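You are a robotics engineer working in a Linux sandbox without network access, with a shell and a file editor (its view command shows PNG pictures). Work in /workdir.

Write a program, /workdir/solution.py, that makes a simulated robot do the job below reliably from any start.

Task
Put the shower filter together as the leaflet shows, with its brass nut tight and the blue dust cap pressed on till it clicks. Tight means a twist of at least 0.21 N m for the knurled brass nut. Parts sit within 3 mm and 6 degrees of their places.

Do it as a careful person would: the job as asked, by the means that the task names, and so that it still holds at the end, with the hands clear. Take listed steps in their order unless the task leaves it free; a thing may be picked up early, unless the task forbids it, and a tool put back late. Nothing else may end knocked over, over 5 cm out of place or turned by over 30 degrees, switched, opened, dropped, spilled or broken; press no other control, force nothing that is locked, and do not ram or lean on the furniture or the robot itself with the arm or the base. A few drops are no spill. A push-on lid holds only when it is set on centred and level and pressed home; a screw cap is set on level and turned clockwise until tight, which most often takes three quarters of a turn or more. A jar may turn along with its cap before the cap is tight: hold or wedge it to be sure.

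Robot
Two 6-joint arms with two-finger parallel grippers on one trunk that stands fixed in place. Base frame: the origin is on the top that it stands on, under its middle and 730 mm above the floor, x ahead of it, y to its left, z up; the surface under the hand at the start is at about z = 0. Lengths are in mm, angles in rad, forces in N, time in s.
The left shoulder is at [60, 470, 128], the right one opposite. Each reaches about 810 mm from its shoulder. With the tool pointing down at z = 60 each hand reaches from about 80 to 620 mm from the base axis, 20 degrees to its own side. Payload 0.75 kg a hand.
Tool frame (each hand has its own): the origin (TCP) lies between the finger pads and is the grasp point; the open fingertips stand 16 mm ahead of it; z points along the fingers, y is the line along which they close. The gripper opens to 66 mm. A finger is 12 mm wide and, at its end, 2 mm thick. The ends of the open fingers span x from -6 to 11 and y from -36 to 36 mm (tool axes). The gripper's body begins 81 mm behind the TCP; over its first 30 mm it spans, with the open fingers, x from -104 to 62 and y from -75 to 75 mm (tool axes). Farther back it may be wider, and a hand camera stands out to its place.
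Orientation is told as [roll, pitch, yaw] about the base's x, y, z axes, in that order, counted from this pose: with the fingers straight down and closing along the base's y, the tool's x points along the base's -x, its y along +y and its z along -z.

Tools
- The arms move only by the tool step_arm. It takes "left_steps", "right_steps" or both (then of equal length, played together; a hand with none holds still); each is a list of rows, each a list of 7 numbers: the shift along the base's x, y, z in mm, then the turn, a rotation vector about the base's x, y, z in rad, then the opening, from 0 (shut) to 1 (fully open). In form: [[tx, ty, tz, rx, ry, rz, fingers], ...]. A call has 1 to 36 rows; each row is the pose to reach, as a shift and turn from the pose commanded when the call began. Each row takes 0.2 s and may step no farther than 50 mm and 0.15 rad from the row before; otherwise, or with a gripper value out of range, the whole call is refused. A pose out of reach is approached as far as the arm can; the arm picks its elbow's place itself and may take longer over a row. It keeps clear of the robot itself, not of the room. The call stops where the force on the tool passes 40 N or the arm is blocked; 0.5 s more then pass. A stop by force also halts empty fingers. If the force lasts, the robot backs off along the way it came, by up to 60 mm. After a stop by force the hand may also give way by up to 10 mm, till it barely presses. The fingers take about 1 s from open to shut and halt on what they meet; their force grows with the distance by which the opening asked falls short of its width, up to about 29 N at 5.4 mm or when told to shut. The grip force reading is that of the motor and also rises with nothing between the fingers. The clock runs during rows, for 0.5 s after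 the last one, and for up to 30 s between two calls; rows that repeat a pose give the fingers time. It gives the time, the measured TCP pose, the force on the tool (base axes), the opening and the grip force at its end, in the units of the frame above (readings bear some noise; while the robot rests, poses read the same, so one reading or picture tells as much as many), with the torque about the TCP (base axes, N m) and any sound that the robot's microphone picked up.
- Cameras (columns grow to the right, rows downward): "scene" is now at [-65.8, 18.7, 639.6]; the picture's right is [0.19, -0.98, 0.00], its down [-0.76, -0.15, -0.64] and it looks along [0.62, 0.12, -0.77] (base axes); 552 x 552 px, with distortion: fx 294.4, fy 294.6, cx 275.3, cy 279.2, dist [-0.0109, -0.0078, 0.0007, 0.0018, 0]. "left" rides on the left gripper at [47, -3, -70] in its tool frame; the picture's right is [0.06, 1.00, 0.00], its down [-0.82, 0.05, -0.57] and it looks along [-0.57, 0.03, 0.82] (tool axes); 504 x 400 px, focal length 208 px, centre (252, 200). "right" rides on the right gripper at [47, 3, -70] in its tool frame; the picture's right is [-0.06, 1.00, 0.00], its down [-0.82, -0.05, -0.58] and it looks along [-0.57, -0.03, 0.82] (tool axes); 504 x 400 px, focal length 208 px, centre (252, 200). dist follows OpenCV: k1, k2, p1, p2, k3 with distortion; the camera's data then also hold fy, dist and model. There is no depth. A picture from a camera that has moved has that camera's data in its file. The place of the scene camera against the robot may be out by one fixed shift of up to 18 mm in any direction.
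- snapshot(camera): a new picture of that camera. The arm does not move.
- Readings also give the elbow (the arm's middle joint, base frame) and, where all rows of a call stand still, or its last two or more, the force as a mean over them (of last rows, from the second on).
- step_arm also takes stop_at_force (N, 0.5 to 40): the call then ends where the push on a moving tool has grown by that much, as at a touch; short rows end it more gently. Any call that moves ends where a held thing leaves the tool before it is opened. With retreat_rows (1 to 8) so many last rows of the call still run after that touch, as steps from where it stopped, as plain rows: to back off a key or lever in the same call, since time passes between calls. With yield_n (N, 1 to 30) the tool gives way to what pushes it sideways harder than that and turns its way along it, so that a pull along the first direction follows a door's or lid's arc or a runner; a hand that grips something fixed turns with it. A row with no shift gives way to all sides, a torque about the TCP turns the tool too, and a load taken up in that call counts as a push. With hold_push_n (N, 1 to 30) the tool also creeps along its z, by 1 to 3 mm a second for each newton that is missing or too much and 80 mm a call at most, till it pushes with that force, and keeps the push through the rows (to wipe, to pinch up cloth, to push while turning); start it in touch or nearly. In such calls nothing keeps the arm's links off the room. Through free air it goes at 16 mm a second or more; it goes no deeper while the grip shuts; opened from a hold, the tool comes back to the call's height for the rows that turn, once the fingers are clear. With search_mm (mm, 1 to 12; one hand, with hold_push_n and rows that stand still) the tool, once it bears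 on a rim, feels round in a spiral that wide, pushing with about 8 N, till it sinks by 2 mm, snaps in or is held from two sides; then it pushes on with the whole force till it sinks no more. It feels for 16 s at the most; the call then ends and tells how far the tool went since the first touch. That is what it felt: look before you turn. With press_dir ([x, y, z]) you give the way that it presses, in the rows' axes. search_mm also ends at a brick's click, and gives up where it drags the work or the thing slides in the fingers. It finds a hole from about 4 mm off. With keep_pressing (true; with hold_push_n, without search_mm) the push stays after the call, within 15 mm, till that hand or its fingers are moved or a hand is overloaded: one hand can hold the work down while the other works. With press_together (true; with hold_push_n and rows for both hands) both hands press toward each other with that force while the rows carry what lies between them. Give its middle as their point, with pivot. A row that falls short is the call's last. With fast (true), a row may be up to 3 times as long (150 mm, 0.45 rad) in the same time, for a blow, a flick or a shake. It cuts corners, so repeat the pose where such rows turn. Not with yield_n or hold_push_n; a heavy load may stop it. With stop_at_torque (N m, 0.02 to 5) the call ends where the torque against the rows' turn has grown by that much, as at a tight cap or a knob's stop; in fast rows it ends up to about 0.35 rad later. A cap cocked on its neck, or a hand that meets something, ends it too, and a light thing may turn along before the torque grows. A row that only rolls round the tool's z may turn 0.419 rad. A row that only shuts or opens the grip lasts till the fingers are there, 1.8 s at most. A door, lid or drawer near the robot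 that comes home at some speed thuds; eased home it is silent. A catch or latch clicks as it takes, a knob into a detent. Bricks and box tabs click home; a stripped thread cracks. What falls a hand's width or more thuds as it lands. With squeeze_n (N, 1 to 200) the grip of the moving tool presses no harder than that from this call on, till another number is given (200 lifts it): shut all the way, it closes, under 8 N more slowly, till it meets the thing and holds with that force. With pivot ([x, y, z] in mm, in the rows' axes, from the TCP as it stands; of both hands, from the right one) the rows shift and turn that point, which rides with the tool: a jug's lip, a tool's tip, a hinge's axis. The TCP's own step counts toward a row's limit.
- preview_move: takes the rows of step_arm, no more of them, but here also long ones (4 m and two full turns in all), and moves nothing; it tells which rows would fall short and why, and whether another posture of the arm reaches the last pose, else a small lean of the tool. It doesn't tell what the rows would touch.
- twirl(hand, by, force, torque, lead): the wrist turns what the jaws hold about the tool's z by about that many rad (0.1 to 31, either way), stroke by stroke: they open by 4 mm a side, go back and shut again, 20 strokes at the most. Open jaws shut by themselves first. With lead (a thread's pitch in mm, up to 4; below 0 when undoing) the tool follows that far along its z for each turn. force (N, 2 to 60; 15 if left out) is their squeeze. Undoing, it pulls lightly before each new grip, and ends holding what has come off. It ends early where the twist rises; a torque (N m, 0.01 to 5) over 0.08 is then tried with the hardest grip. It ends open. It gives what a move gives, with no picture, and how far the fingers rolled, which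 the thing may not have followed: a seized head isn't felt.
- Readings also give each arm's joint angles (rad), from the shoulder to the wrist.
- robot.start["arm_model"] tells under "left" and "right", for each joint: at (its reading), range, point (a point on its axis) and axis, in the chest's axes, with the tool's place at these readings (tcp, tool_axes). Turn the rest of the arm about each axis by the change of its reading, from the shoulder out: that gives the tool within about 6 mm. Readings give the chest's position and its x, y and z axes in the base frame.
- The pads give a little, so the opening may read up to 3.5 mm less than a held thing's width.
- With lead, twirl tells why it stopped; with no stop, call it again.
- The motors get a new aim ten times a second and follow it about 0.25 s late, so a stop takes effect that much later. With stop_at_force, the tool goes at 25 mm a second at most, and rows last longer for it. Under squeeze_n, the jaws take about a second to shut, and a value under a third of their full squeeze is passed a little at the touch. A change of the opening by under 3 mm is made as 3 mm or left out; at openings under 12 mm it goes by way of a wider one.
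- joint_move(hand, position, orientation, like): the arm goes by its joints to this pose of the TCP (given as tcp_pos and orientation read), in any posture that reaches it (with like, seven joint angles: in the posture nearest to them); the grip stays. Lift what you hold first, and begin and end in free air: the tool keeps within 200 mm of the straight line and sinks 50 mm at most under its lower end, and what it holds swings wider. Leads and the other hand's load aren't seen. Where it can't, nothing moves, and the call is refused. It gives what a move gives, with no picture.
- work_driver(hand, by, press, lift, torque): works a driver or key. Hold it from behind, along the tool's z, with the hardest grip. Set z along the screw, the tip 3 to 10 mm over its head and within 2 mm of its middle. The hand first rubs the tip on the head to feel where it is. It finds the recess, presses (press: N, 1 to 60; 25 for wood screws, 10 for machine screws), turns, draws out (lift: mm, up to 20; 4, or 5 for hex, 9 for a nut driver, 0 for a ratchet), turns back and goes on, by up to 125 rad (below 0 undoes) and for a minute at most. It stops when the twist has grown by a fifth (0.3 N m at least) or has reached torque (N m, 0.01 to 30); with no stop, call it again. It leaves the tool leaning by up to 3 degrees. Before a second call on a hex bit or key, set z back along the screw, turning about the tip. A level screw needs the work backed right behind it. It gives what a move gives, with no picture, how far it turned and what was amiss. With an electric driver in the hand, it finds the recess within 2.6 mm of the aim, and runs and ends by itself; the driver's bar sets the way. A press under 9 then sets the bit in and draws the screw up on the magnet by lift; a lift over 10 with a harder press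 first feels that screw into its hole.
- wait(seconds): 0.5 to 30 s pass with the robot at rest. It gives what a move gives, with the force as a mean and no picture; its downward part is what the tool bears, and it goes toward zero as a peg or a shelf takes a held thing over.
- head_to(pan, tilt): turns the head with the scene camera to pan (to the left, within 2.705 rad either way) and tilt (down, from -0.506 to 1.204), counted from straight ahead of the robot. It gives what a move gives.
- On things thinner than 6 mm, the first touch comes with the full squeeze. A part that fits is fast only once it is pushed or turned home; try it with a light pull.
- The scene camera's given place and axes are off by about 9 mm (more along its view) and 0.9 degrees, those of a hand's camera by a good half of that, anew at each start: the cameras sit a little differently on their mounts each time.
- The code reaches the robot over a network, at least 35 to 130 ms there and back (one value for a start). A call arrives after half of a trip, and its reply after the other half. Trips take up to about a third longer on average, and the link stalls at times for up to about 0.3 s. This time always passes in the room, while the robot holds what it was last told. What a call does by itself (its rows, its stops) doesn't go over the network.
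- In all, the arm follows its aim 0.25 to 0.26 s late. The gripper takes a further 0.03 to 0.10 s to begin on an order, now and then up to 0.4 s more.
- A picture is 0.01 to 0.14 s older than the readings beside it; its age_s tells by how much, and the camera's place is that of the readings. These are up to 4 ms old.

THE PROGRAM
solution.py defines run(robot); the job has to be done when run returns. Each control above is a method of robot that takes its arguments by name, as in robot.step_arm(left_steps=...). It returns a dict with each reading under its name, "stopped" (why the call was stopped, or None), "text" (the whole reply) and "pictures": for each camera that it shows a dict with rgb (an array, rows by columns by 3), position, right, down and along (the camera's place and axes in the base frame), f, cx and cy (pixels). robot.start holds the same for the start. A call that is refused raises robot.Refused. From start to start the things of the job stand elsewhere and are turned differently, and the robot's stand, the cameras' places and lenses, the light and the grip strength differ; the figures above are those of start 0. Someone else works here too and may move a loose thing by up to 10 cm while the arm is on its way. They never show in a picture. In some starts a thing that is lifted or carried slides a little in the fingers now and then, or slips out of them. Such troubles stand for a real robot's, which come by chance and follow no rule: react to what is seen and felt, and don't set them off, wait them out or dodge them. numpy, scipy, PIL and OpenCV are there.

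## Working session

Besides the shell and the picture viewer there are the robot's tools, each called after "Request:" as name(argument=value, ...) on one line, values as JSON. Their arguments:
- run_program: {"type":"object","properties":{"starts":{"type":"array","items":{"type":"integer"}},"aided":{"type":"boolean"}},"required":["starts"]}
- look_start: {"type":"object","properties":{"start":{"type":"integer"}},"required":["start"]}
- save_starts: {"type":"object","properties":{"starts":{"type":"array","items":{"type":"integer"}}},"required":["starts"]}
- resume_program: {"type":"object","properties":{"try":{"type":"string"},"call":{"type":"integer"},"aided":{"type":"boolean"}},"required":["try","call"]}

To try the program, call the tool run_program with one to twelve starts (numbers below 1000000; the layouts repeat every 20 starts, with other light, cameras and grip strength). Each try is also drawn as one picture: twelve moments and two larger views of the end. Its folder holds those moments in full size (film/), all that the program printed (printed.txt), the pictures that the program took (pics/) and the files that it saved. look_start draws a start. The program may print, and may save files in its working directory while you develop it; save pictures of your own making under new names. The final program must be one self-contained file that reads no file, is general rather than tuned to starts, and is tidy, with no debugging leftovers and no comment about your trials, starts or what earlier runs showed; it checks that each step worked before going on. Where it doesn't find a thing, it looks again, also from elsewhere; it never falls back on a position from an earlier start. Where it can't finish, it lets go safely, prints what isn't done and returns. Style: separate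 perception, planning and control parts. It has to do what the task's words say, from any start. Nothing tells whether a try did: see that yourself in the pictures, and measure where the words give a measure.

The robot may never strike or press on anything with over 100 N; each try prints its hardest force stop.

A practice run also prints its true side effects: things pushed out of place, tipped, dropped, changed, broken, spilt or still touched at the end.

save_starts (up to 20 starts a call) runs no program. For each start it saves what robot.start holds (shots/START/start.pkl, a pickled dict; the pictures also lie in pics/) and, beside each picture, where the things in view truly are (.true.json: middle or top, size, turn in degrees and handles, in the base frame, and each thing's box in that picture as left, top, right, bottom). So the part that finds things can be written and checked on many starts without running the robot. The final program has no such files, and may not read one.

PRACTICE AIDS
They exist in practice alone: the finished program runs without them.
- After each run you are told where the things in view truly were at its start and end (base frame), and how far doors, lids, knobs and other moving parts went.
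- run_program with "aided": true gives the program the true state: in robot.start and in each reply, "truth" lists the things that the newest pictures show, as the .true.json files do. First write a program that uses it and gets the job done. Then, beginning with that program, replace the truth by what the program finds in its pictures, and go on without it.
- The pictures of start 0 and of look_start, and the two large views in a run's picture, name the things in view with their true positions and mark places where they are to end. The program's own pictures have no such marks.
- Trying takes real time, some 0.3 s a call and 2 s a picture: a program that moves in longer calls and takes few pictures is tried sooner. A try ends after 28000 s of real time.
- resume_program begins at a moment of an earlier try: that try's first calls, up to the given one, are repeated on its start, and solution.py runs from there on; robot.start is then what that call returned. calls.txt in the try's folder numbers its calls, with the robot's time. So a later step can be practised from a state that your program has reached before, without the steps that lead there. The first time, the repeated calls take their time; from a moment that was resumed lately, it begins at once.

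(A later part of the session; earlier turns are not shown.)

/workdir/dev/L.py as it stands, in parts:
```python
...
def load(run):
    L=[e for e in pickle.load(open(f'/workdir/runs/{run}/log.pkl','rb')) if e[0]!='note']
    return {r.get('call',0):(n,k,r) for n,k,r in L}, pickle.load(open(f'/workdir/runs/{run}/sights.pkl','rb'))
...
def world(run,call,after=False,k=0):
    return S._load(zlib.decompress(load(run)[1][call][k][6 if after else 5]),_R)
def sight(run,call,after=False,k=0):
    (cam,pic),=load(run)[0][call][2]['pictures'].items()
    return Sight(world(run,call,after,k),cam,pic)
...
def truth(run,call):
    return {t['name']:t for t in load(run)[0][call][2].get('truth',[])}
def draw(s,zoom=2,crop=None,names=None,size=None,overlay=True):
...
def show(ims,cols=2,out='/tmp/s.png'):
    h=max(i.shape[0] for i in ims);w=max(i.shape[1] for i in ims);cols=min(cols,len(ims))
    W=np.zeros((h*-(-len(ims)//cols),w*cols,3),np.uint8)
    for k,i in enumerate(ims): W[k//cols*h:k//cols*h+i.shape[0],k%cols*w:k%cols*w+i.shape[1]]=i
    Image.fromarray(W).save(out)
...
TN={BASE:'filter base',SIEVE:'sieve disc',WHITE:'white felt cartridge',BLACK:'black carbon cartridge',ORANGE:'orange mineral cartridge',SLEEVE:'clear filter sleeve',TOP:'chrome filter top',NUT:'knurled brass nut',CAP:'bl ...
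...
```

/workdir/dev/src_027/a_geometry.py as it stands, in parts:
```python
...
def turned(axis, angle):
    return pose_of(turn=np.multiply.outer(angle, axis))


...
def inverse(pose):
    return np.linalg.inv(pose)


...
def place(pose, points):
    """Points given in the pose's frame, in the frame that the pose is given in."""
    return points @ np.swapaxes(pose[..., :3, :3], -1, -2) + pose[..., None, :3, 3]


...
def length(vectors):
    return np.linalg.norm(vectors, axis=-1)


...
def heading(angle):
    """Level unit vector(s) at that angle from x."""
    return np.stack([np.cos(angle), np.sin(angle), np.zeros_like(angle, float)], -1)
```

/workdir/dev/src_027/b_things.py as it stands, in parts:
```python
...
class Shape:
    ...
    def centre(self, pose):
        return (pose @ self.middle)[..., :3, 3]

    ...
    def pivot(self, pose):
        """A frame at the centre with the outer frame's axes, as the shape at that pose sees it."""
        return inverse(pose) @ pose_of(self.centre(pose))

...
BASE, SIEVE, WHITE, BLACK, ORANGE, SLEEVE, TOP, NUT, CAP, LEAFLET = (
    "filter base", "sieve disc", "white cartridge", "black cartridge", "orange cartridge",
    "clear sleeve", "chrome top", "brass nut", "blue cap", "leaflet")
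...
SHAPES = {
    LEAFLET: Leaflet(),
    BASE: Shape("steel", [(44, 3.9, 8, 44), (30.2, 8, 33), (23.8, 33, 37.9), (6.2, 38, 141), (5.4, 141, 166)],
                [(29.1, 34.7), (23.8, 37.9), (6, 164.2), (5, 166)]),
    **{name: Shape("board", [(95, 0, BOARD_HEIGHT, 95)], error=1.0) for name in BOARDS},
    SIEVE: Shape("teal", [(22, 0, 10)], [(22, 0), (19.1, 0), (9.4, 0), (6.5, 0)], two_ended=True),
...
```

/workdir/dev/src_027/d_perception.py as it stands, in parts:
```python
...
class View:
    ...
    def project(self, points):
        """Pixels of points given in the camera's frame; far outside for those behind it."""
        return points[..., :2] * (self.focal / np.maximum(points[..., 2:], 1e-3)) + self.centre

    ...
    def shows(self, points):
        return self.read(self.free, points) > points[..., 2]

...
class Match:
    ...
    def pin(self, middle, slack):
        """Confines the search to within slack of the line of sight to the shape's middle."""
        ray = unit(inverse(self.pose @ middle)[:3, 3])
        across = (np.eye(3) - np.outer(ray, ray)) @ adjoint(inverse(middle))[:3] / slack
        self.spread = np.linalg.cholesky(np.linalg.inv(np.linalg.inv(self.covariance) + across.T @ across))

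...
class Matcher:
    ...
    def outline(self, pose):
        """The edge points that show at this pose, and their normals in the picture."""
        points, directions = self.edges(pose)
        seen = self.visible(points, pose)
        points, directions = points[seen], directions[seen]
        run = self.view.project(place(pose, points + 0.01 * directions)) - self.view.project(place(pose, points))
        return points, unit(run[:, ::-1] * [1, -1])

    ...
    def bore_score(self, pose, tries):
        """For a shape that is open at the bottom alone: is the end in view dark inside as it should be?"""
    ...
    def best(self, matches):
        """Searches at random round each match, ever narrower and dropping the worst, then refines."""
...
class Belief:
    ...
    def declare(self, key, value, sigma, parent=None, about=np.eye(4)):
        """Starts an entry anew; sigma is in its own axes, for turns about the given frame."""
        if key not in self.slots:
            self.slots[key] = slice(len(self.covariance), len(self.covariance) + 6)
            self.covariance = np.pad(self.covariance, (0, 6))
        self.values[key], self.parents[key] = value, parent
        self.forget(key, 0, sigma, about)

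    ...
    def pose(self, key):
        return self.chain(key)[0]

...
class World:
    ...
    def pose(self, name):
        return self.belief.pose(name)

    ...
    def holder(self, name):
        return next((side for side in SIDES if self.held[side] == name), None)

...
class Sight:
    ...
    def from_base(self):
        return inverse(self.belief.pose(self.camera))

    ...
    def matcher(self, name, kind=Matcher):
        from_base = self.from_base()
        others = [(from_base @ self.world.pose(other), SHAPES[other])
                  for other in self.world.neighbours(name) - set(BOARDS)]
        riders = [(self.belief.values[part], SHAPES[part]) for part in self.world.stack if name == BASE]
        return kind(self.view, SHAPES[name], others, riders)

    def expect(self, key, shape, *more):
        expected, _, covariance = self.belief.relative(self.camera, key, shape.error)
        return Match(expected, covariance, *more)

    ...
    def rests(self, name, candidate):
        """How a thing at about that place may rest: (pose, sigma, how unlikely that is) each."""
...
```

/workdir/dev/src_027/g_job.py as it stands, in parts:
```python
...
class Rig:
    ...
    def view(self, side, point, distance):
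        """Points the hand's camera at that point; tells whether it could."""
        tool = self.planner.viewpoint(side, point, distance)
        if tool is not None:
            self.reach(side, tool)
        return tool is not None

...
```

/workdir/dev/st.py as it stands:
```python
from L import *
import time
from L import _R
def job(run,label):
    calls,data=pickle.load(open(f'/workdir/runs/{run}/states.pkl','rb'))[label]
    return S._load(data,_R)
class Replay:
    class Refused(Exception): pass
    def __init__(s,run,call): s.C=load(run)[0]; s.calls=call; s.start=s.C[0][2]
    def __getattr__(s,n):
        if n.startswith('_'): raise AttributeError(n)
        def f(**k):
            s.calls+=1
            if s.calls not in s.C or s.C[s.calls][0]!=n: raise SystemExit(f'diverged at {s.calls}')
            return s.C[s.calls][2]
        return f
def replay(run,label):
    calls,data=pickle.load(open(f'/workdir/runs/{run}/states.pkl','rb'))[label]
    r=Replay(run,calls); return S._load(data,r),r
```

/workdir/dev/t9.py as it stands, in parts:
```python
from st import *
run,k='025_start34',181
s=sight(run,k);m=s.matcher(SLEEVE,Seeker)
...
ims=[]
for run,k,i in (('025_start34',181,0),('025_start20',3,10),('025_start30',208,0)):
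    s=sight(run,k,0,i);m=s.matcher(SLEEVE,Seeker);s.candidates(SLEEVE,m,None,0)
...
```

View /tmp/s.png

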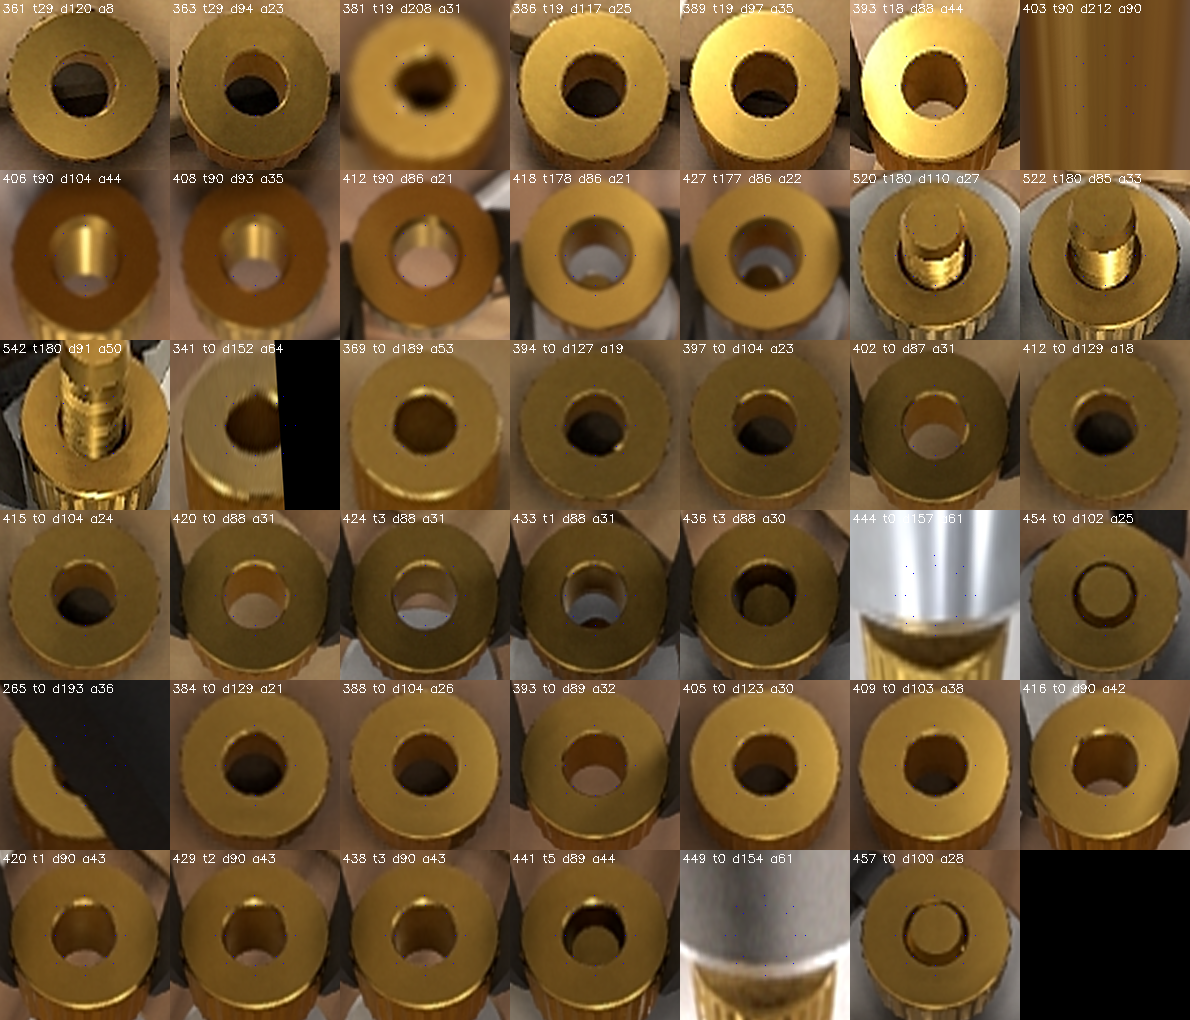

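```bash
cd /workdir/dev; grep -n "cap\|DROP" ../runs/027_start30/trace.txt | cut -c1-150 | tail -48; cat > /tmp/a.py <<'E'
from L import *
r='027_start30'
C,Sg=load(r); ims=[]
ks=[k for k in Sg if TN[CAP] in truth(r,k) and truth(r,k)[TN[CAP]]['tilt']>45 and truth(r,k)[TN[CAP]]['centre'][2]<20 and Sg[k][0][0]!='scene']
for k in ks[:24]:
    s=sight(r,k,after=True); w=s.world
    T=truth(r,k)[TN[CAP]]
    im=draw(s,zoom=3,crop=(T['centre'],32),names=[CAP] if CAP in w.located else [BASE])
    cv2.putText(im,f"{k} {s.camera[0]} {CAP in w.located} {length(w.centre(CAP)-w.pose(s.camera)[:3,3]):.0f}",(4,12),0,0.4,(255,255,0),1)
    cv2.putText(im,f"{w.pose(CAP)[:3,2].round(2)}",(4,185),0,0.4,(255,255,0),1)
    ims.append(im)
show(ims,6); print(T)
E
./py /tmp/a.py
```

```text
12:[14] > study blue cap right
21:[30] DROP sieve disc [318.6 331.8  95. ]
42:[82] DROP white cartridge [320.9 203.6 105.7]
70:[149] DROP black cartridge [269.1 414.1 100. ]
121:[297] DROP chrome top [360.4   6.2 157. ]
175:[537] > press_cap
176:[537] > mount blue cap
177:[537] > fetch blue cap
179:[549] > thread blue cap right
180:[550] DROP blue cap [238.  -69.5 100.8]
181:[552] TROUBLE the blue cap slipped out of the right hand
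182:[553] > press_cap
183:[553] > mount blue cap
184:[553] > fetch blue cap
185:[556] > study blue cap right
187:[564] TROUBLE the blue cap doesn't show where it was
188:[565] > press_cap
189:[565] > mount blue cap
190:[565] > fetch blue cap
191:[565] > study blue cap right
193:[573] TROUBLE the blue cap doesn't show where it was
194:[574] > press_cap
195:[574] > mount blue cap
196:[574] > fetch blue cap
197:[574] > study blue cap right
199:[580] TROUBLE the blue cap lies otherwise than it seemed
200:[580] > press_cap
201:[580] > mount blue cap
202:[580] > fetch blue cap
204:[594] > set_down blue cap right
205:[601] > fetch blue cap
206:[608] TROUBLE the blue cap doesn't show where it was
207:[609] > press_cap
208:[609] > mount blue cap
209:[609] > fetch blue cap
210:[609] > study blue cap left
212:[619] TROUBLE the blue cap doesn't show where it was
213:[620] > press_cap
214:[620] > mount blue cap
215:[620] > fetch blue cap
216:[620] > study blue cap left
218:[625] TROUBLE the blue cap lies otherwise than it seemed
219:[625] > press_cap
220:[625] > mount blue cap
221:[625] > fetch blue cap
222:[630] TROUBLE the blue cap lies otherwise than it seemed
{'name': 'blue dust cap', 'centre': [236.0, 24.0, 10.0], 'size': [20.0, 20.0, 15.0], 'yaw': 119.0, 'tilt': 90, 'foot_top_z': [-1.0, 21.0]}
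```

View /tmp/s.png

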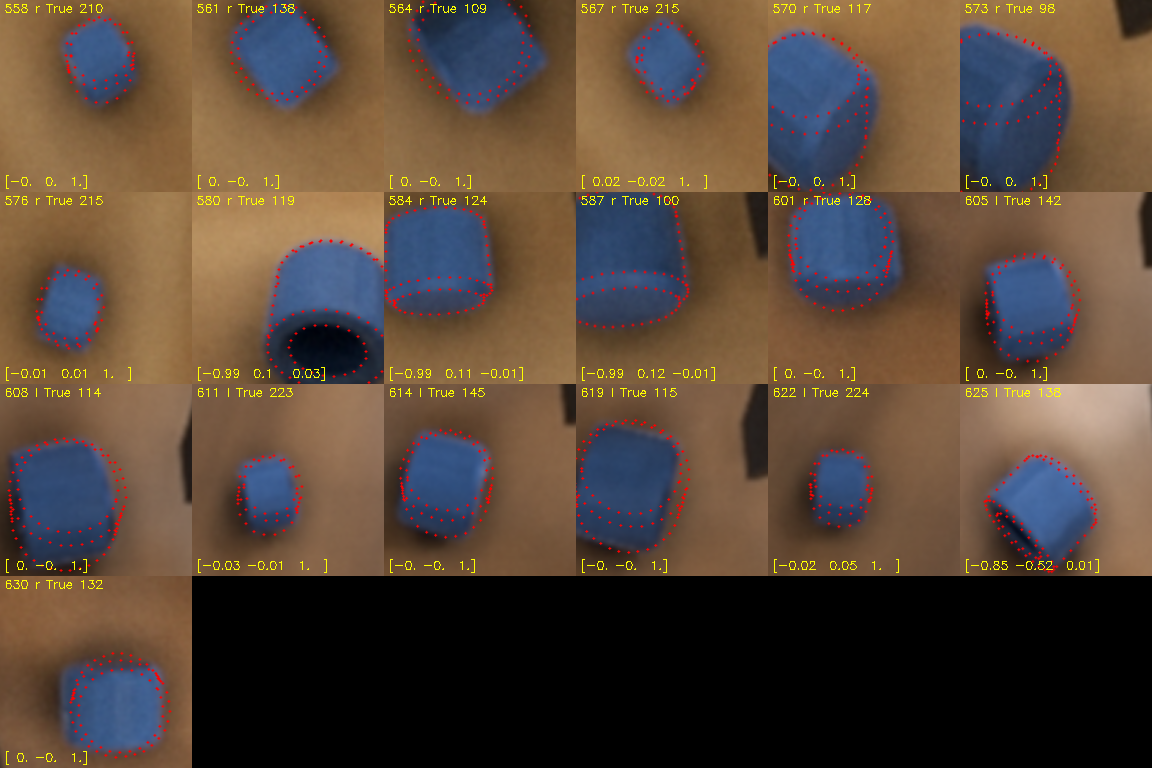

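```bash
cd /workdir/dev; cat > /tmp/a.py <<'E'
from L import *
r='027_start30'
C,Sg=load(r); ims=[]
for k in (558,561,567,570,576,601,605,611,614,622,630):
    out=[]
    for kind in ('up','lying'):
        s=sight(r,k,after=True); w=s.world; shape=SHAPES[CAP]; seeker=s.matcher(CAP,Seeker); ms=[]
        for rep in range(3):
          for pose,sigma,unl in s.rests(CAP,w.pose(CAP)):
            if (abs(pose[2,2])<0.5)!=(kind=='lying'): continue
            s.belief.declare("guess", pose, sigma, about=shape.pivot(pose))
            ms.append(s.expect('guess',shape,unl,(pose,sigma))); ms[-1].pin(shape.middle,3)
        m=seeker.best(ms)
        P=w.pose(s.camera)@m.pose
        out.append(f"{kind} w{m.worth:.2f} sc{m.score:.2f} sup{m.support:.2f} sur{m.surprise:.1f} bore{seeker.bore_score(m.pose,m.pose[None])[0]:.2f} n{len(seeker.outline(m.pose)[0])}"+(f" {P[:3,2]}" if kind=='lying' else ''))
        w.belief.values[CAP]=P
        ims.append(draw(s,zoom=4,crop=(w.centre(CAP),24),names=[CAP]))
    print(k,*out,sep=' | ')
show(ims,6)
E
./py /tmp/a.py
```

```text
558 | up w1.18 sc0.93 sup0.50 sur0.1 bore-0.00 n55 | lying w1.01 sc0.86 sup0.55 sur2.8 bore-0.00 n53 [-0.22 -0.91  0.35]
561 | up w1.00 sc0.84 sup0.32 sur0.1 bore-0.00 n58 | lying w0.86 sc0.70 sup0.53 sur2.2 bore-0.00 n75 [-0.99  0.11  0.08]
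567 | up w1.08 sc0.88 sup0.41 sur0.0 bore-0.00 n53 | lying w0.85 sc0.67 sup0.48 sur0.6 bore-0.00 n49 [-1.    0.09 -0.04]
570 | up w0.93 sc0.76 sup0.35 sur0.1 bore-0.00 n97 | lying w1.08 sc0.79 sup0.74 sur1.5 bore-0.00 n92 [-0.99  0.11 -0.01]
576 | up w1.18 sc0.95 sup0.46 sur0.0 bore-0.00 n53 | lying w1.00 sc0.72 sup0.68 sur0.7 bore-0.05 n60 [-0.99  0.09 -0.06]
601 | up w1.12 sc0.90 sup0.44 sur0.1 bore-0.00 n91 | lying w1.07 sc0.73 sup0.79 sur0.1 bore-0.00 n84 [-0.87 -0.5  -0.02]
605 | up w1.02 sc0.82 sup0.41 sur0.1 bore-0.00 n80 | lying w0.98 sc0.68 sup0.70 sur0.5 bore-0.03 n93 [-0.89 -0.45  0.06]
611 | up w1.05 sc0.84 sup0.42 sur0.1 bore-0.00 n52 | lying w1.00 sc0.65 sup0.82 sur0.4 bore-0.03 n60 [-0.88 -0.48  0.06]
614 | up w1.08 sc0.89 sup0.39 sur0.1 bore-0.00 n79 | lying w0.98 sc0.69 sup0.68 sur0.2 bore-0.00 n78 [-0.88 -0.47 -0.02]
622 | up w1.14 sc0.93 sup0.42 sur0.0 bore-0.00 n52 | lying w1.08 sc0.73 sup0.79 sur0.2 bore-0.04 n60 [-0.87 -0.49 -0.03]
630 | up w1.06 sc0.86 sup0.40 sur0.1 bore-0.00 n85 | lying w0.96 sc0.70 sup0.62 sur0.4 bore-0.00 n84 [-0.87 -0.49  0.03]
```

View /tmp/s.png

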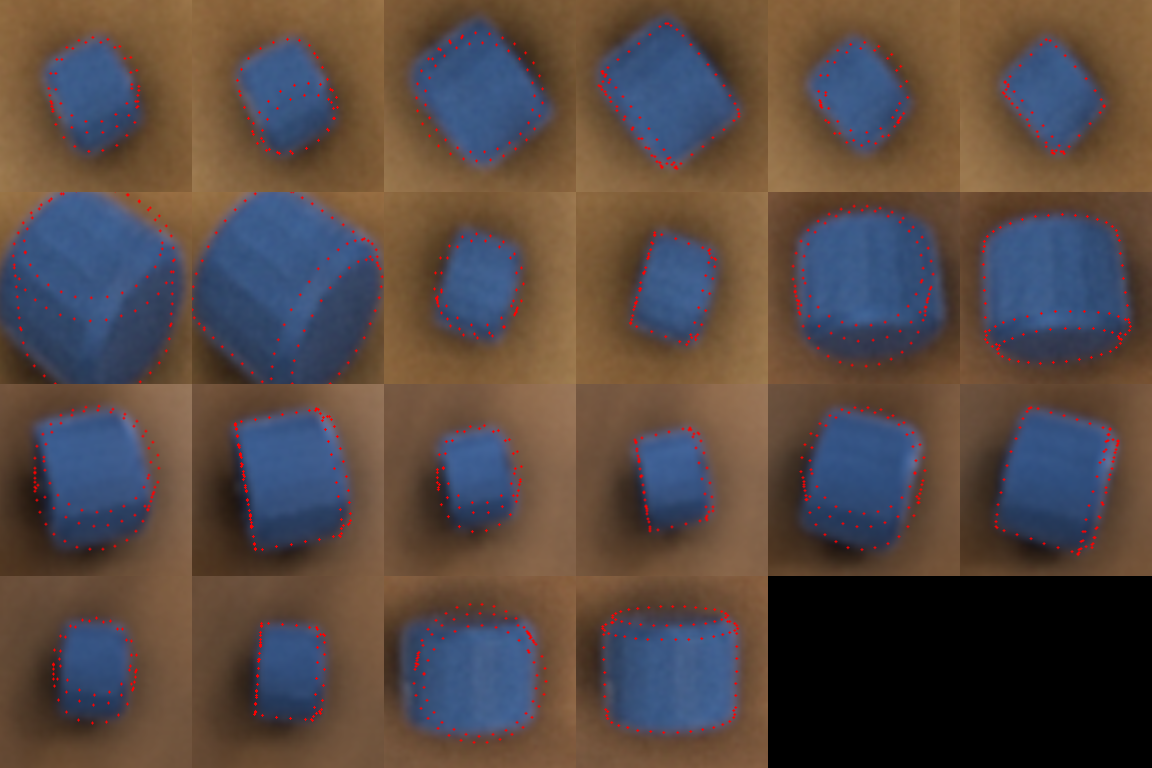

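```bash
cd /workdir/dev; cat t7.py; echo ------; cat t8.py; echo -----; cat ed.py; cat resume.py; du -sh ../runs; df -h /workdir | tail -1
```

```text
# redo every recorded search and list the quality figures of the results
from st import *
import glob
rec=[]
best=Matcher.best
def spy(self,matches):
    m=best(self,matches)
    if isinstance(self,Seeker): rec.append((self.shape,m.worth,m.colour,m.support))
    return m
Matcher.best=spy
out=[]
for d in sorted(glob.glob(f'../runs/{sys.argv[1]}')):
    run=d[8:];C,Sg=load(run)
    for k in sorted(Sg):
        for i,e in enumerate(Sg[k]):
            name=e[2][0] if e[1] in('find','review') and e[2] else None
            if name not in TN: continue
            s=sight(run,k,False,i);rec.clear();old=world(run,k,1,i)
            if e[1]=='find': r=s.find(name)
            else: r=name in s.review(*e[2])
            T=truth(run,k).get(TN[name]);q=[x[1:] for x in rec if x[0] is SHAPES[name]]
            f=lambda w,ok:round(length((w.centre(name)-T['centre'])[:2])) if ok and T else None
            out.append((run,k,e[0],name,f(old,name in old.located),f(s.world,r),*(np.round(q[-1],2) if q else (0,0,0))))
pickle.dump(out,open(sys.argv[2],'wb'))
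------
import pickle,numpy as np
O=pickle.load(open('/tmp/a.pkl','rb'))+pickle.load(open('/tmp/b.pkl','rb'))
for o in O:
    if o[5] is None or o[5]>30 or o[4] is None or o[4]>30: print(*o)
for cam in (1,0):
  for n in sorted({o[3] for o in O}):
    v=np.array([o[6:] for o in O if o[3]==n and (o[2]=='scene')==cam and o[5] is not None and o[5]<=30])
    if len(v): print('scene' if cam else 'hand',n,len(v),'min',v.min(0),'median',np.median(v,0).round(2))
-----
def sub(f,a,b,n=1):
    f='/workdir/'+f if '/' in f else __import__('glob').glob(f'/workdir/src/{f}_*.py')[0]
    s=open(f).read(); assert a in s,(f,a); assert n!=1 or s.count(a)==1,(f,a,'twice'); open(f,'w').write(s.replace(a,b))
def cut(f,a,b,new):
    """replace from the start of a up to (not including) b"""
    f='/workdir/'+f if '/' in f else __import__('glob').glob(f'/workdir/src/{f}_*.py')[0]
    s=open(f).read(); i=s.index(a); j=s.index(b,i+1) if b else len(s); open(f,'w').write(s[:i]+new+s[j:])
# usage: resume.py run label -> builds solution.py that loads the state and goes on with the job's steps
import sys,pickle,base64,zlib,glob
run,label=sys.argv[1:3]
st=pickle.load(open(f'/workdir/runs/{run}/states.pkl','rb'))
if label not in st: print(list(st));sys.exit()
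calls,data=st[label]
s=''.join(open(f).read() for f in sorted(glob.glob('/workdir/src/[a-h]_*.py')))+open('/workdir/dev/rec.py').read()+open('/workdir/dev/devrun.py').read()
s+=f'''
_STATE={base64.b64encode(zlib.compress(data))!r}
def run(robot):
    robot=_Rec(robot);robot.calls={calls}
    def body():
        job=_load(_zl.decompress(_b64.b64decode(_STATE)),robot)
        {sys.argv[3] if len(sys.argv)>3 else 'job.run(); job.persist(job.stand_clear)'}
    _go(robot,body)
'''
open('/workdir/solution.py','w').write(s);print('resume',run,'call',calls)
7.5G	../runs
/dev/vda        252G  9.0G   73G  12% /
```

```bash
cd /workdir/dev; for s in 22 24 20; do echo == $s; grep -n "TROUBLE\|DROP" ../runs/027_start$s/trace.txt | cut -c1-110 | tail -12; done; cat > /tmp/a.py <<'E'
from L import *
ims=[]
for r in ('027_start22','027_start24','027_start20'):
    C,Sg=load(r)
    ks=sorted(Sg)[-9:-1]
    for k in ks:
        s=sight(r,k,after=True); w=s.world
        T=truth(r,k).get(TN[SIEVE])
        im=draw(s,zoom=1,names=[SIEVE] if SIEVE in w.located else [BASE])
        im=cv2.resize(im,(300,238))
        cv2.putText(im,f"{k} {s.camera[0]} {SIEVE in w.located} {w.centre(SIEVE).round()}",(4,12),0,0.4,(255,255,0),1)
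        cv2.putText(im,f"{T and (T['centre'],T['tilt'])}",(4,230),0,0.4,(255,255,0),1)
        ims.append(im)
show(ims,4)
E
./py /tmp/a.py
```

```text
== 22
21:[38] DROP sieve disc [455.  227.5 136.6]
22:[40] TROUBLE the sieve disc slipped out of the left hand
27:[52] TROUBLE the sieve disc doesn't show where it was
32:[61] TROUBLE the sieve disc doesn't show where it was
37:[70] TROUBLE the sieve disc doesn't show where it was
42:[79] TROUBLE the sieve disc doesn't show where it was
47:[87] TROUBLE the sieve disc doesn't show where it was
52:[96] TROUBLE the sieve disc doesn't show where it was
57:[104] TROUBLE the sieve disc doesn't show where it was
== 24
37:[54] DROP sieve disc [378.7 200.9 155.5]
38:[56] TROUBLE the sieve disc slipped out of the left hand
43:[67] TROUBLE the sieve disc doesn't show where it was
48:[77] TROUBLE the sieve disc doesn't show where it was
53:[88] TROUBLE the sieve disc doesn't show where it was
58:[97] TROUBLE the sieve disc doesn't show where it was
63:[104] TROUBLE the sieve disc lies otherwise than it seemed
66:[110] TROUBLE the sieve disc doesn't show where it was
71:[118] TROUBLE the sieve disc doesn't show where it was
== 20
23:[35] DROP sieve disc [264.2 152.4 201.5]
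24:[37] TROUBLE the sieve disc slipped out of the left hand
29:[57] TROUBLE the sieve disc lies otherwise than it seemed
32:[61] TROUBLE the sieve disc lies otherwise than it seemed
35:[65] TROUBLE the sieve disc lies otherwise than it seemed
38:[68] TROUBLE the sieve disc doesn't show where it was
43:[80] TROUBLE neither hand can take the sieve disc where it is
48:[96] TROUBLE the sieve disc doesn't show where it was
53:[108] TROUBLE neither hand can take the sieve disc where it is
```

View /tmp/s.png

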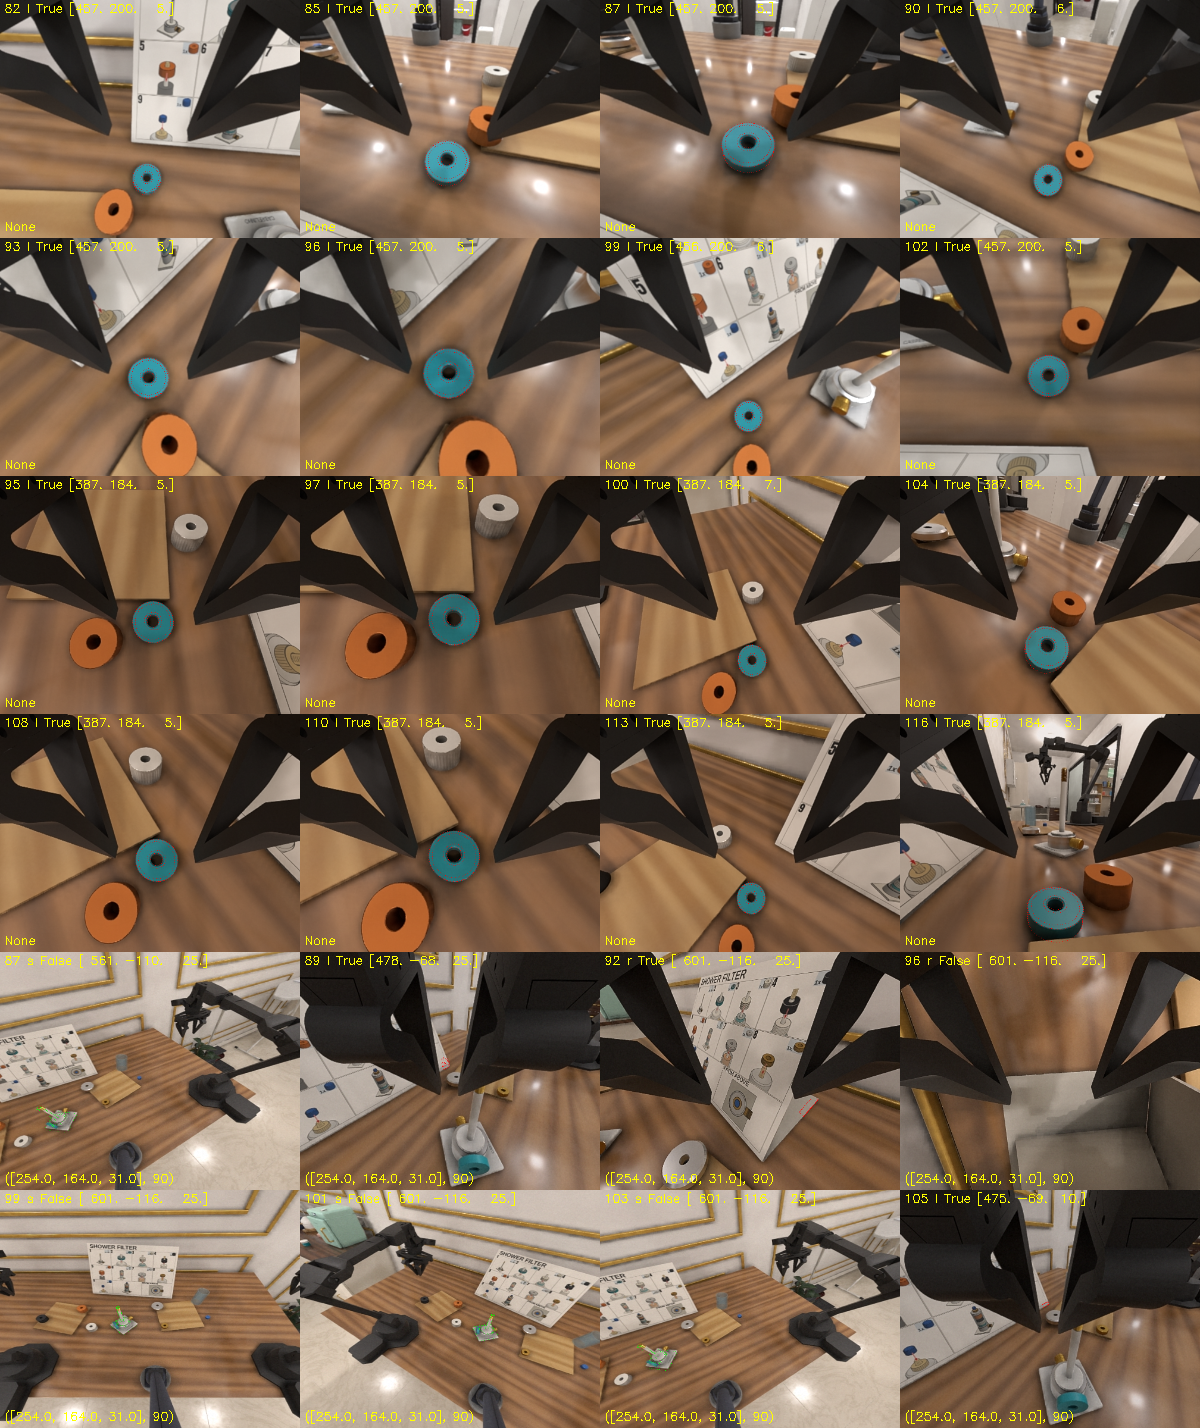

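```bash
cd /workdir/dev; cat > faces.py <<'E'
# collects polar images of the visible end faces of parts
from L import *
import glob
out=[]
R=np.arange(0,30.1,0.2); A=np.arange(24)*np.pi/12
for d in sorted(glob.glob(f'../runs/{sys.argv[1]}')):
    run=d[8:];C,Sg=load(run); last={}
    for k in sorted(Sg):
        e=Sg[k][-1]; T=truth(run,k); last.update(T)
        if e[0]=='scene' or not isinstance(e[4],set): continue
        w=world(run,k,1,len(Sg[k])-1); v=None
        for n in e[4]&{SIEVE,NUT,CAP,WHITE,BLACK,ORANGE,TOP}:
            pose=inverse(w.pose(e[0]))@w.pose(n); eye=inverse(pose)[:3,3]; h=SHAPES[n].height
            z=h*(eye[2]>h/2); dist=length(eye-z*Z); ang=np.degrees(np.arccos(abs(eye[2]-z)/dist))
            if dist>260 or ang>75 or n in w.stack: continue
            if v is None: v=sight(run,k,1,len(Sg[k])-1).view
            pts=R[None,:,None]*heading(A+np.arctan2(eye[1],eye[0]))[:,None]+z*Z
            P=place(pose,pts.reshape(-1,3)); px=v.project(P).reshape(24,-1,2).astype(np.float32)
            t=T.get(TN[n]); facing_up=(w.pose(n)[2,2]*(1 if z else -1))
            out.append(dict(run=run,k=k,n=n,d=dist,a=ang,tilt=t and t['tilt'],up=facing_up,z=z,held=bool(w.holder(n)),tones=cv2.remap(v.tones,px,None,cv2.INTER_CUBIC),shows=v.shows(P).reshape(24,-1)))
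pickle.dump(out,open(sys.argv[2],'wb'))
E
(./py faces.py '027_*' /tmp/f1.pkl & ./py faces.py '02[35]_*' /tmp/f2.pkl; wait); cat > /tmp/a.py <<'E'
import pickle,numpy as np
from L import *
import matplotlib; matplotlib.use('Agg'); import matplotlib.pyplot as P
F=pickle.load(open('/tmp/f1.pkl','rb'))+pickle.load(open('/tmp/f2.pkl','rb'))
R=np.arange(0,30.1,0.2)
fig,ax=P.subplots(2,3,figsize=(15,9)); ax=ax.ravel()
for f in F:
    if f['up']<0.6: continue
    under=f['tilt'] is None or f['tilt']>130
    if f['tilt'] is None and f['n']!=SIEVE: continue
    c='r' if under else 'b'; al=.7 if under else .08
    t=f['tones']
    if f['n']==SIEVE: ax[0].plot(R,np.median(t[...,1],0),c,alpha=al,lw=.6)
    g=np.median(length(np.gradient(t,0.2,axis=1)),0)
    for i,n in ((1,NUT),(2,WHITE),(3,BLACK),(4,ORANGE),(5,TOP)):
        if f['n']==n and f['d']<140: ax[i].plot(R,g,c,alpha=al,lw=.6); ax[i].set_title(n); ax[i].set_xlim(3,SHAPES[n].radius+2)
P.tight_layout(); P.savefig('/tmp/s.png',dpi=80)
E
./py /tmp/a.py
```

```text
Traceback (most recent call last):
  File "/tmp/a.py", line 3, in <module>
    import matplotlib; matplotlib.use('Agg'); import matplotlib.pyplot as P
    ^^^^^^^^^^^^^^^^^
ModuleNotFoundError: No module named 'matplotlib'
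```

View /tmp/s.png

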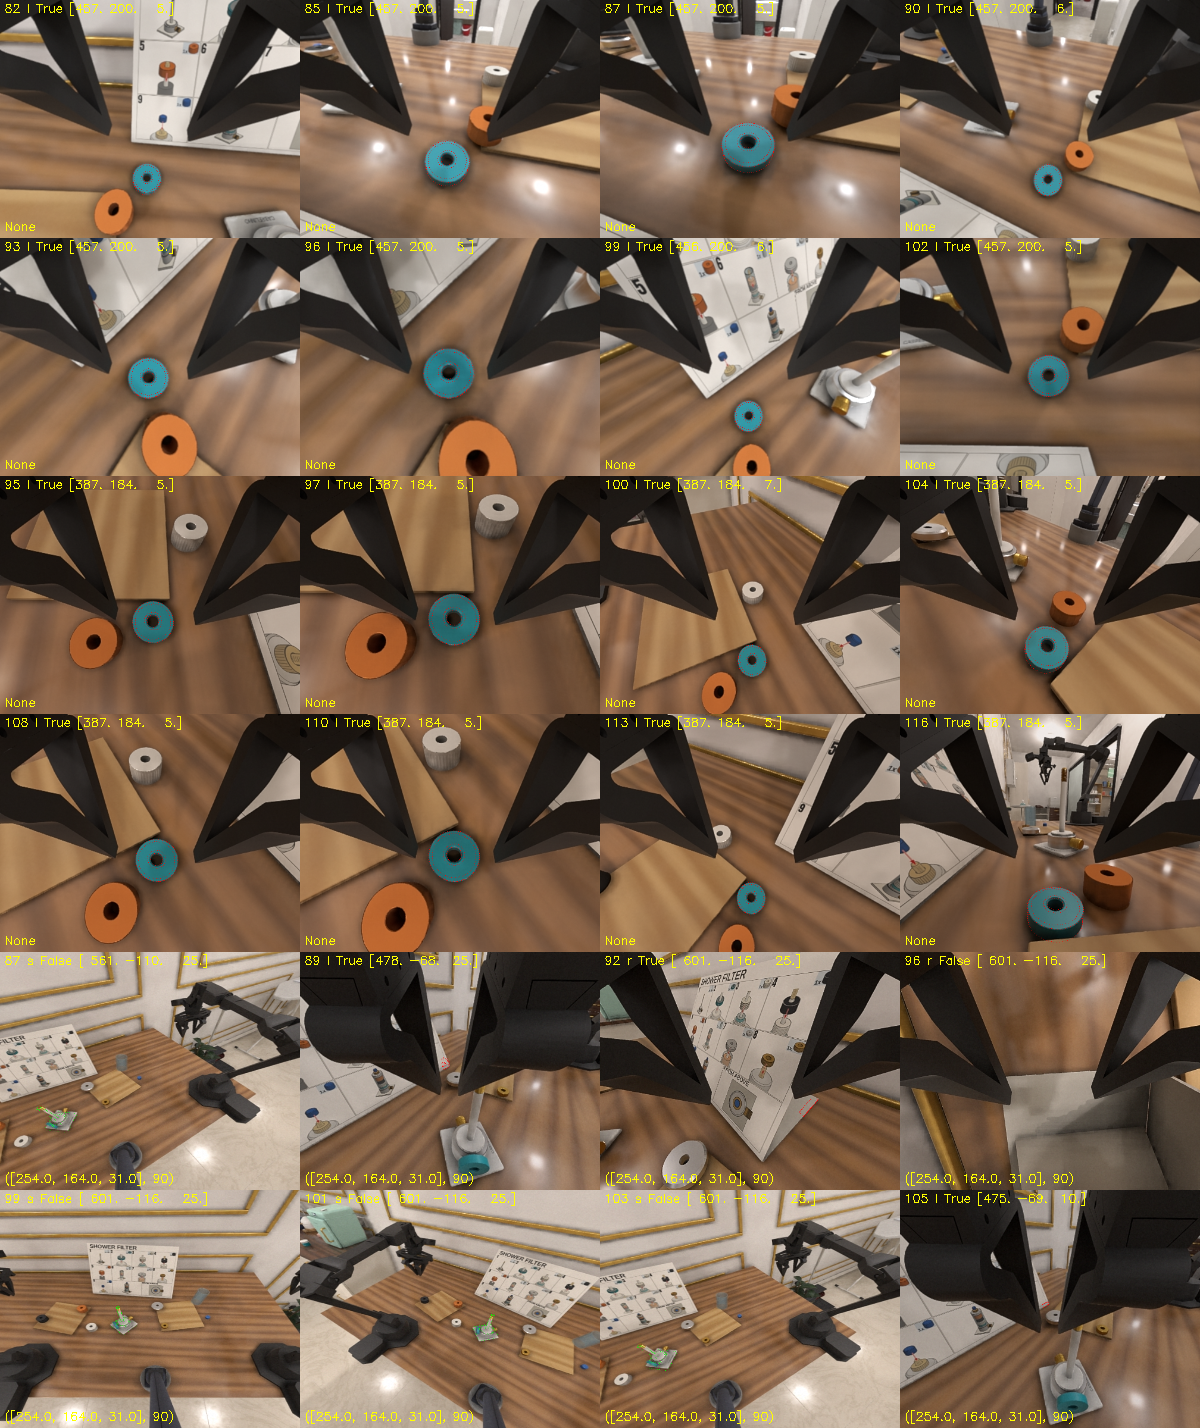

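```bash
cd /workdir/dev; cat > /tmp/a.py <<'E'
import pickle,numpy as np
from L import *
F=pickle.load(open('/tmp/f1.pkl','rb'))+pickle.load(open('/tmp/f2.pkl','rb'))
R=np.arange(0,30.1,0.2)
ax=[np.full((260,380,3),255,np.uint8) for _ in range(6)]
def plot(i,y,x0,x1,y0,y1,c,title):
    p=np.c_[(R-x0)/(x1-x0)*380,(y1-y)/(y1-y0)*260].astype(np.int32); cv2.polylines(ax[i],[p],False,c,1,cv2.LINE_AA)
    cv2.putText(ax[i],title,(150,12),0,.45,(0,0,0),1)
    for x in range(int(x0)+1,int(x1),1+(x1>20)): cv2.putText(ax[i],str(x),(int((x-x0)/(x1-x0)*380)-4,257),0,.35,(0,0,0),1)
for want in (0,1):
 for f in F:
    if f['up']<0.6: continue
    under=f['tilt'] is None or f['tilt']>130
    if f['tilt'] is None and f['n']!=SIEVE or under!=want: continue
    c=(255,0,0) if under else (120,150,255)
    t=f['tones']
    if f['n']==SIEVE: plot(0,np.median(t[...,1],0),3,24,-2,0.3,c,'sieve r-g')
    g=np.median(length(np.gradient(t,0.2,axis=1)),0)
    for i,n in ((1,NUT),(2,WHITE),(3,BLACK),(4,ORANGE),(5,TOP)):
        if f['n']==n and f['d']<140: plot(i,g,3,SHAPES[n].radius+2,0,1.2,c,n)
show(ax,3)
E
./py /tmp/a.py
```

```text
(no output)
```

View /tmp/s.png

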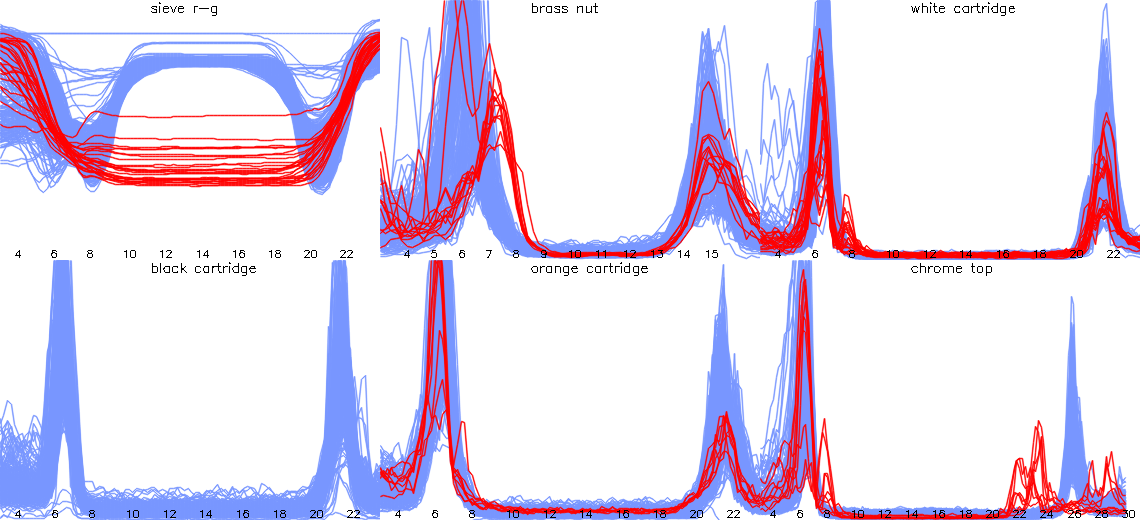

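```bash
cd /workdir/dev; cat > /tmp/a.py <<'E'
from L import *
ims=[]
for r,mx in (('023_start2',8),('023_start3',4)):
    C,Sg=load(r); ks=[]
    for k in sorted(Sg):
        e=Sg[k][-1]
        if e[0]!='scene' and isinstance(e[4],set) and SLEEVE in e[4]:
            w=world(r,k,1,len(Sg[k])-1); d=length(w.centre(SLEEVE)-w.pose(e[0])[:3,3])
            if d<215 and TOP not in w.stack: ks.append(k)
    print(r,ks)
    for k in [ks[i] for i in np.linspace(0,len(ks)-1,mx).astype(int)]:
        s=sight(r,k,1); w=s.world; d=length(w.centre(SLEEVE)-w.pose(s.camera)[:3,3]); h=int(208*65/d)
        im=cv2.resize(draw(s,zoom=3,crop=(w.centre(SLEEVE),h),overlay=False),(300,300))
        T=truth(r,k).get(TN[SLEEVE],{})
        cv2.putText(im,f"{r[4:]} {k} {s.camera[0]} t{T.get('tilt')} y{T.get('yaw')}",(4,12),0,0.45,(255,255,0),1); ims.append(im)
show(ims,4)
E
./py /tmp/a.py
```

```text
023_start2 [241, 243, 247, 250, 251, 258, 259, 267, 268, 276, 277, 285, 286, 294, 295, 297, 298, 307, 308, 316, 317, 320, 337, 347, 353, 356]
023_start3 [328, 330, 334, 337, 338, 345, 346, 348, 349, 353, 362, 365, 391, 400, 409, 418, 427, 436, 439]
```

View /tmp/s.png

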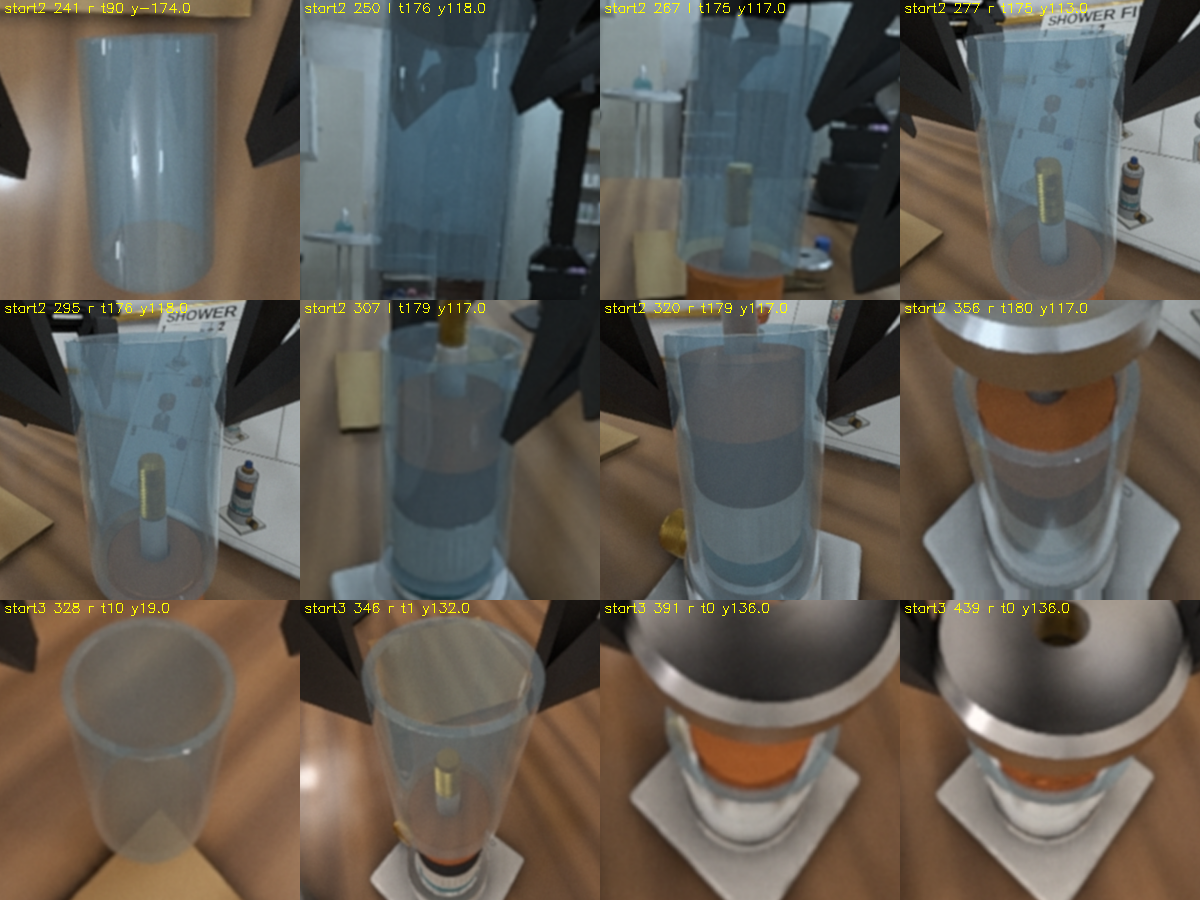

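```bash
cd /workdir/dev; cat > /tmp/a.py <<'E'
from L import *
import glob
def face(s,z,R=32,n=192):
    pose=s.from_base()@s.world.pose(SLEEVE)
    eye=inverse(pose)[:3,3]
    g=np.linspace(-R,R,n); X_,Y_=np.meshgrid(g,g)
    a=np.arctan2(eye[1],eye[0])-np.pi/2
    pts=np.stack([X_,Y_,0*X_+z],-1).reshape(-1,3)
    px=s.view.project(place(pose@turned(Z,a),pts)).reshape(n,n,2).astype(np.float32)
    im=cv2.remap(s.view.rgb,px,None,cv2.INTER_CUBIC).astype(float)
    lo,hi=np.percentile(im,[3,97]); return np.clip((im-lo)/(hi-lo)*255,0,255).astype(np.uint8)
ims=[]
for r,mx in (('023_start2',12),('023_start3',3),('023_start5',3),('025_start30',3),('025_start34',3),('027_start23',3),('027_start32',3)):
    C,Sg=load(r); ks=[]
    for k in sorted(Sg):
        e=Sg[k][-1]
        if e[0]!='scene' and isinstance(e[4],set) and SLEEVE in e[4]:
            w=world(r,k,1,len(Sg[k])-1); eye=(inverse(w.pose(SLEEVE))@w.pose(e[0]))[:3,3]
            for z in (0,94):
                d=length(eye-z*Z); ang=np.degrees(np.arccos((eye[2]-z)*(1 if z else -1)/d))
                if d<170 and ang<72 and TOP not in w.stack: ks.append((k,z,d,ang))
    ks.sort(key=lambda x:x[2]+x[3])
    for k,z,d,ang in ks[:mx]:
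        s=sight(r,k,1); im=face(s,z)
        T=truth(r,k).get(TN[SLEEVE],{})
        cv2.putText(im,f"{r[9:]} {k} t{T.get('tilt')} z{z} d{d:.0f} a{ang:.0f}",(2,12),0,0.4,(255,255,0),1); ims.append(im)
show(ims,6)
E
./py /tmp/a.py
```

```text
(no output)
```

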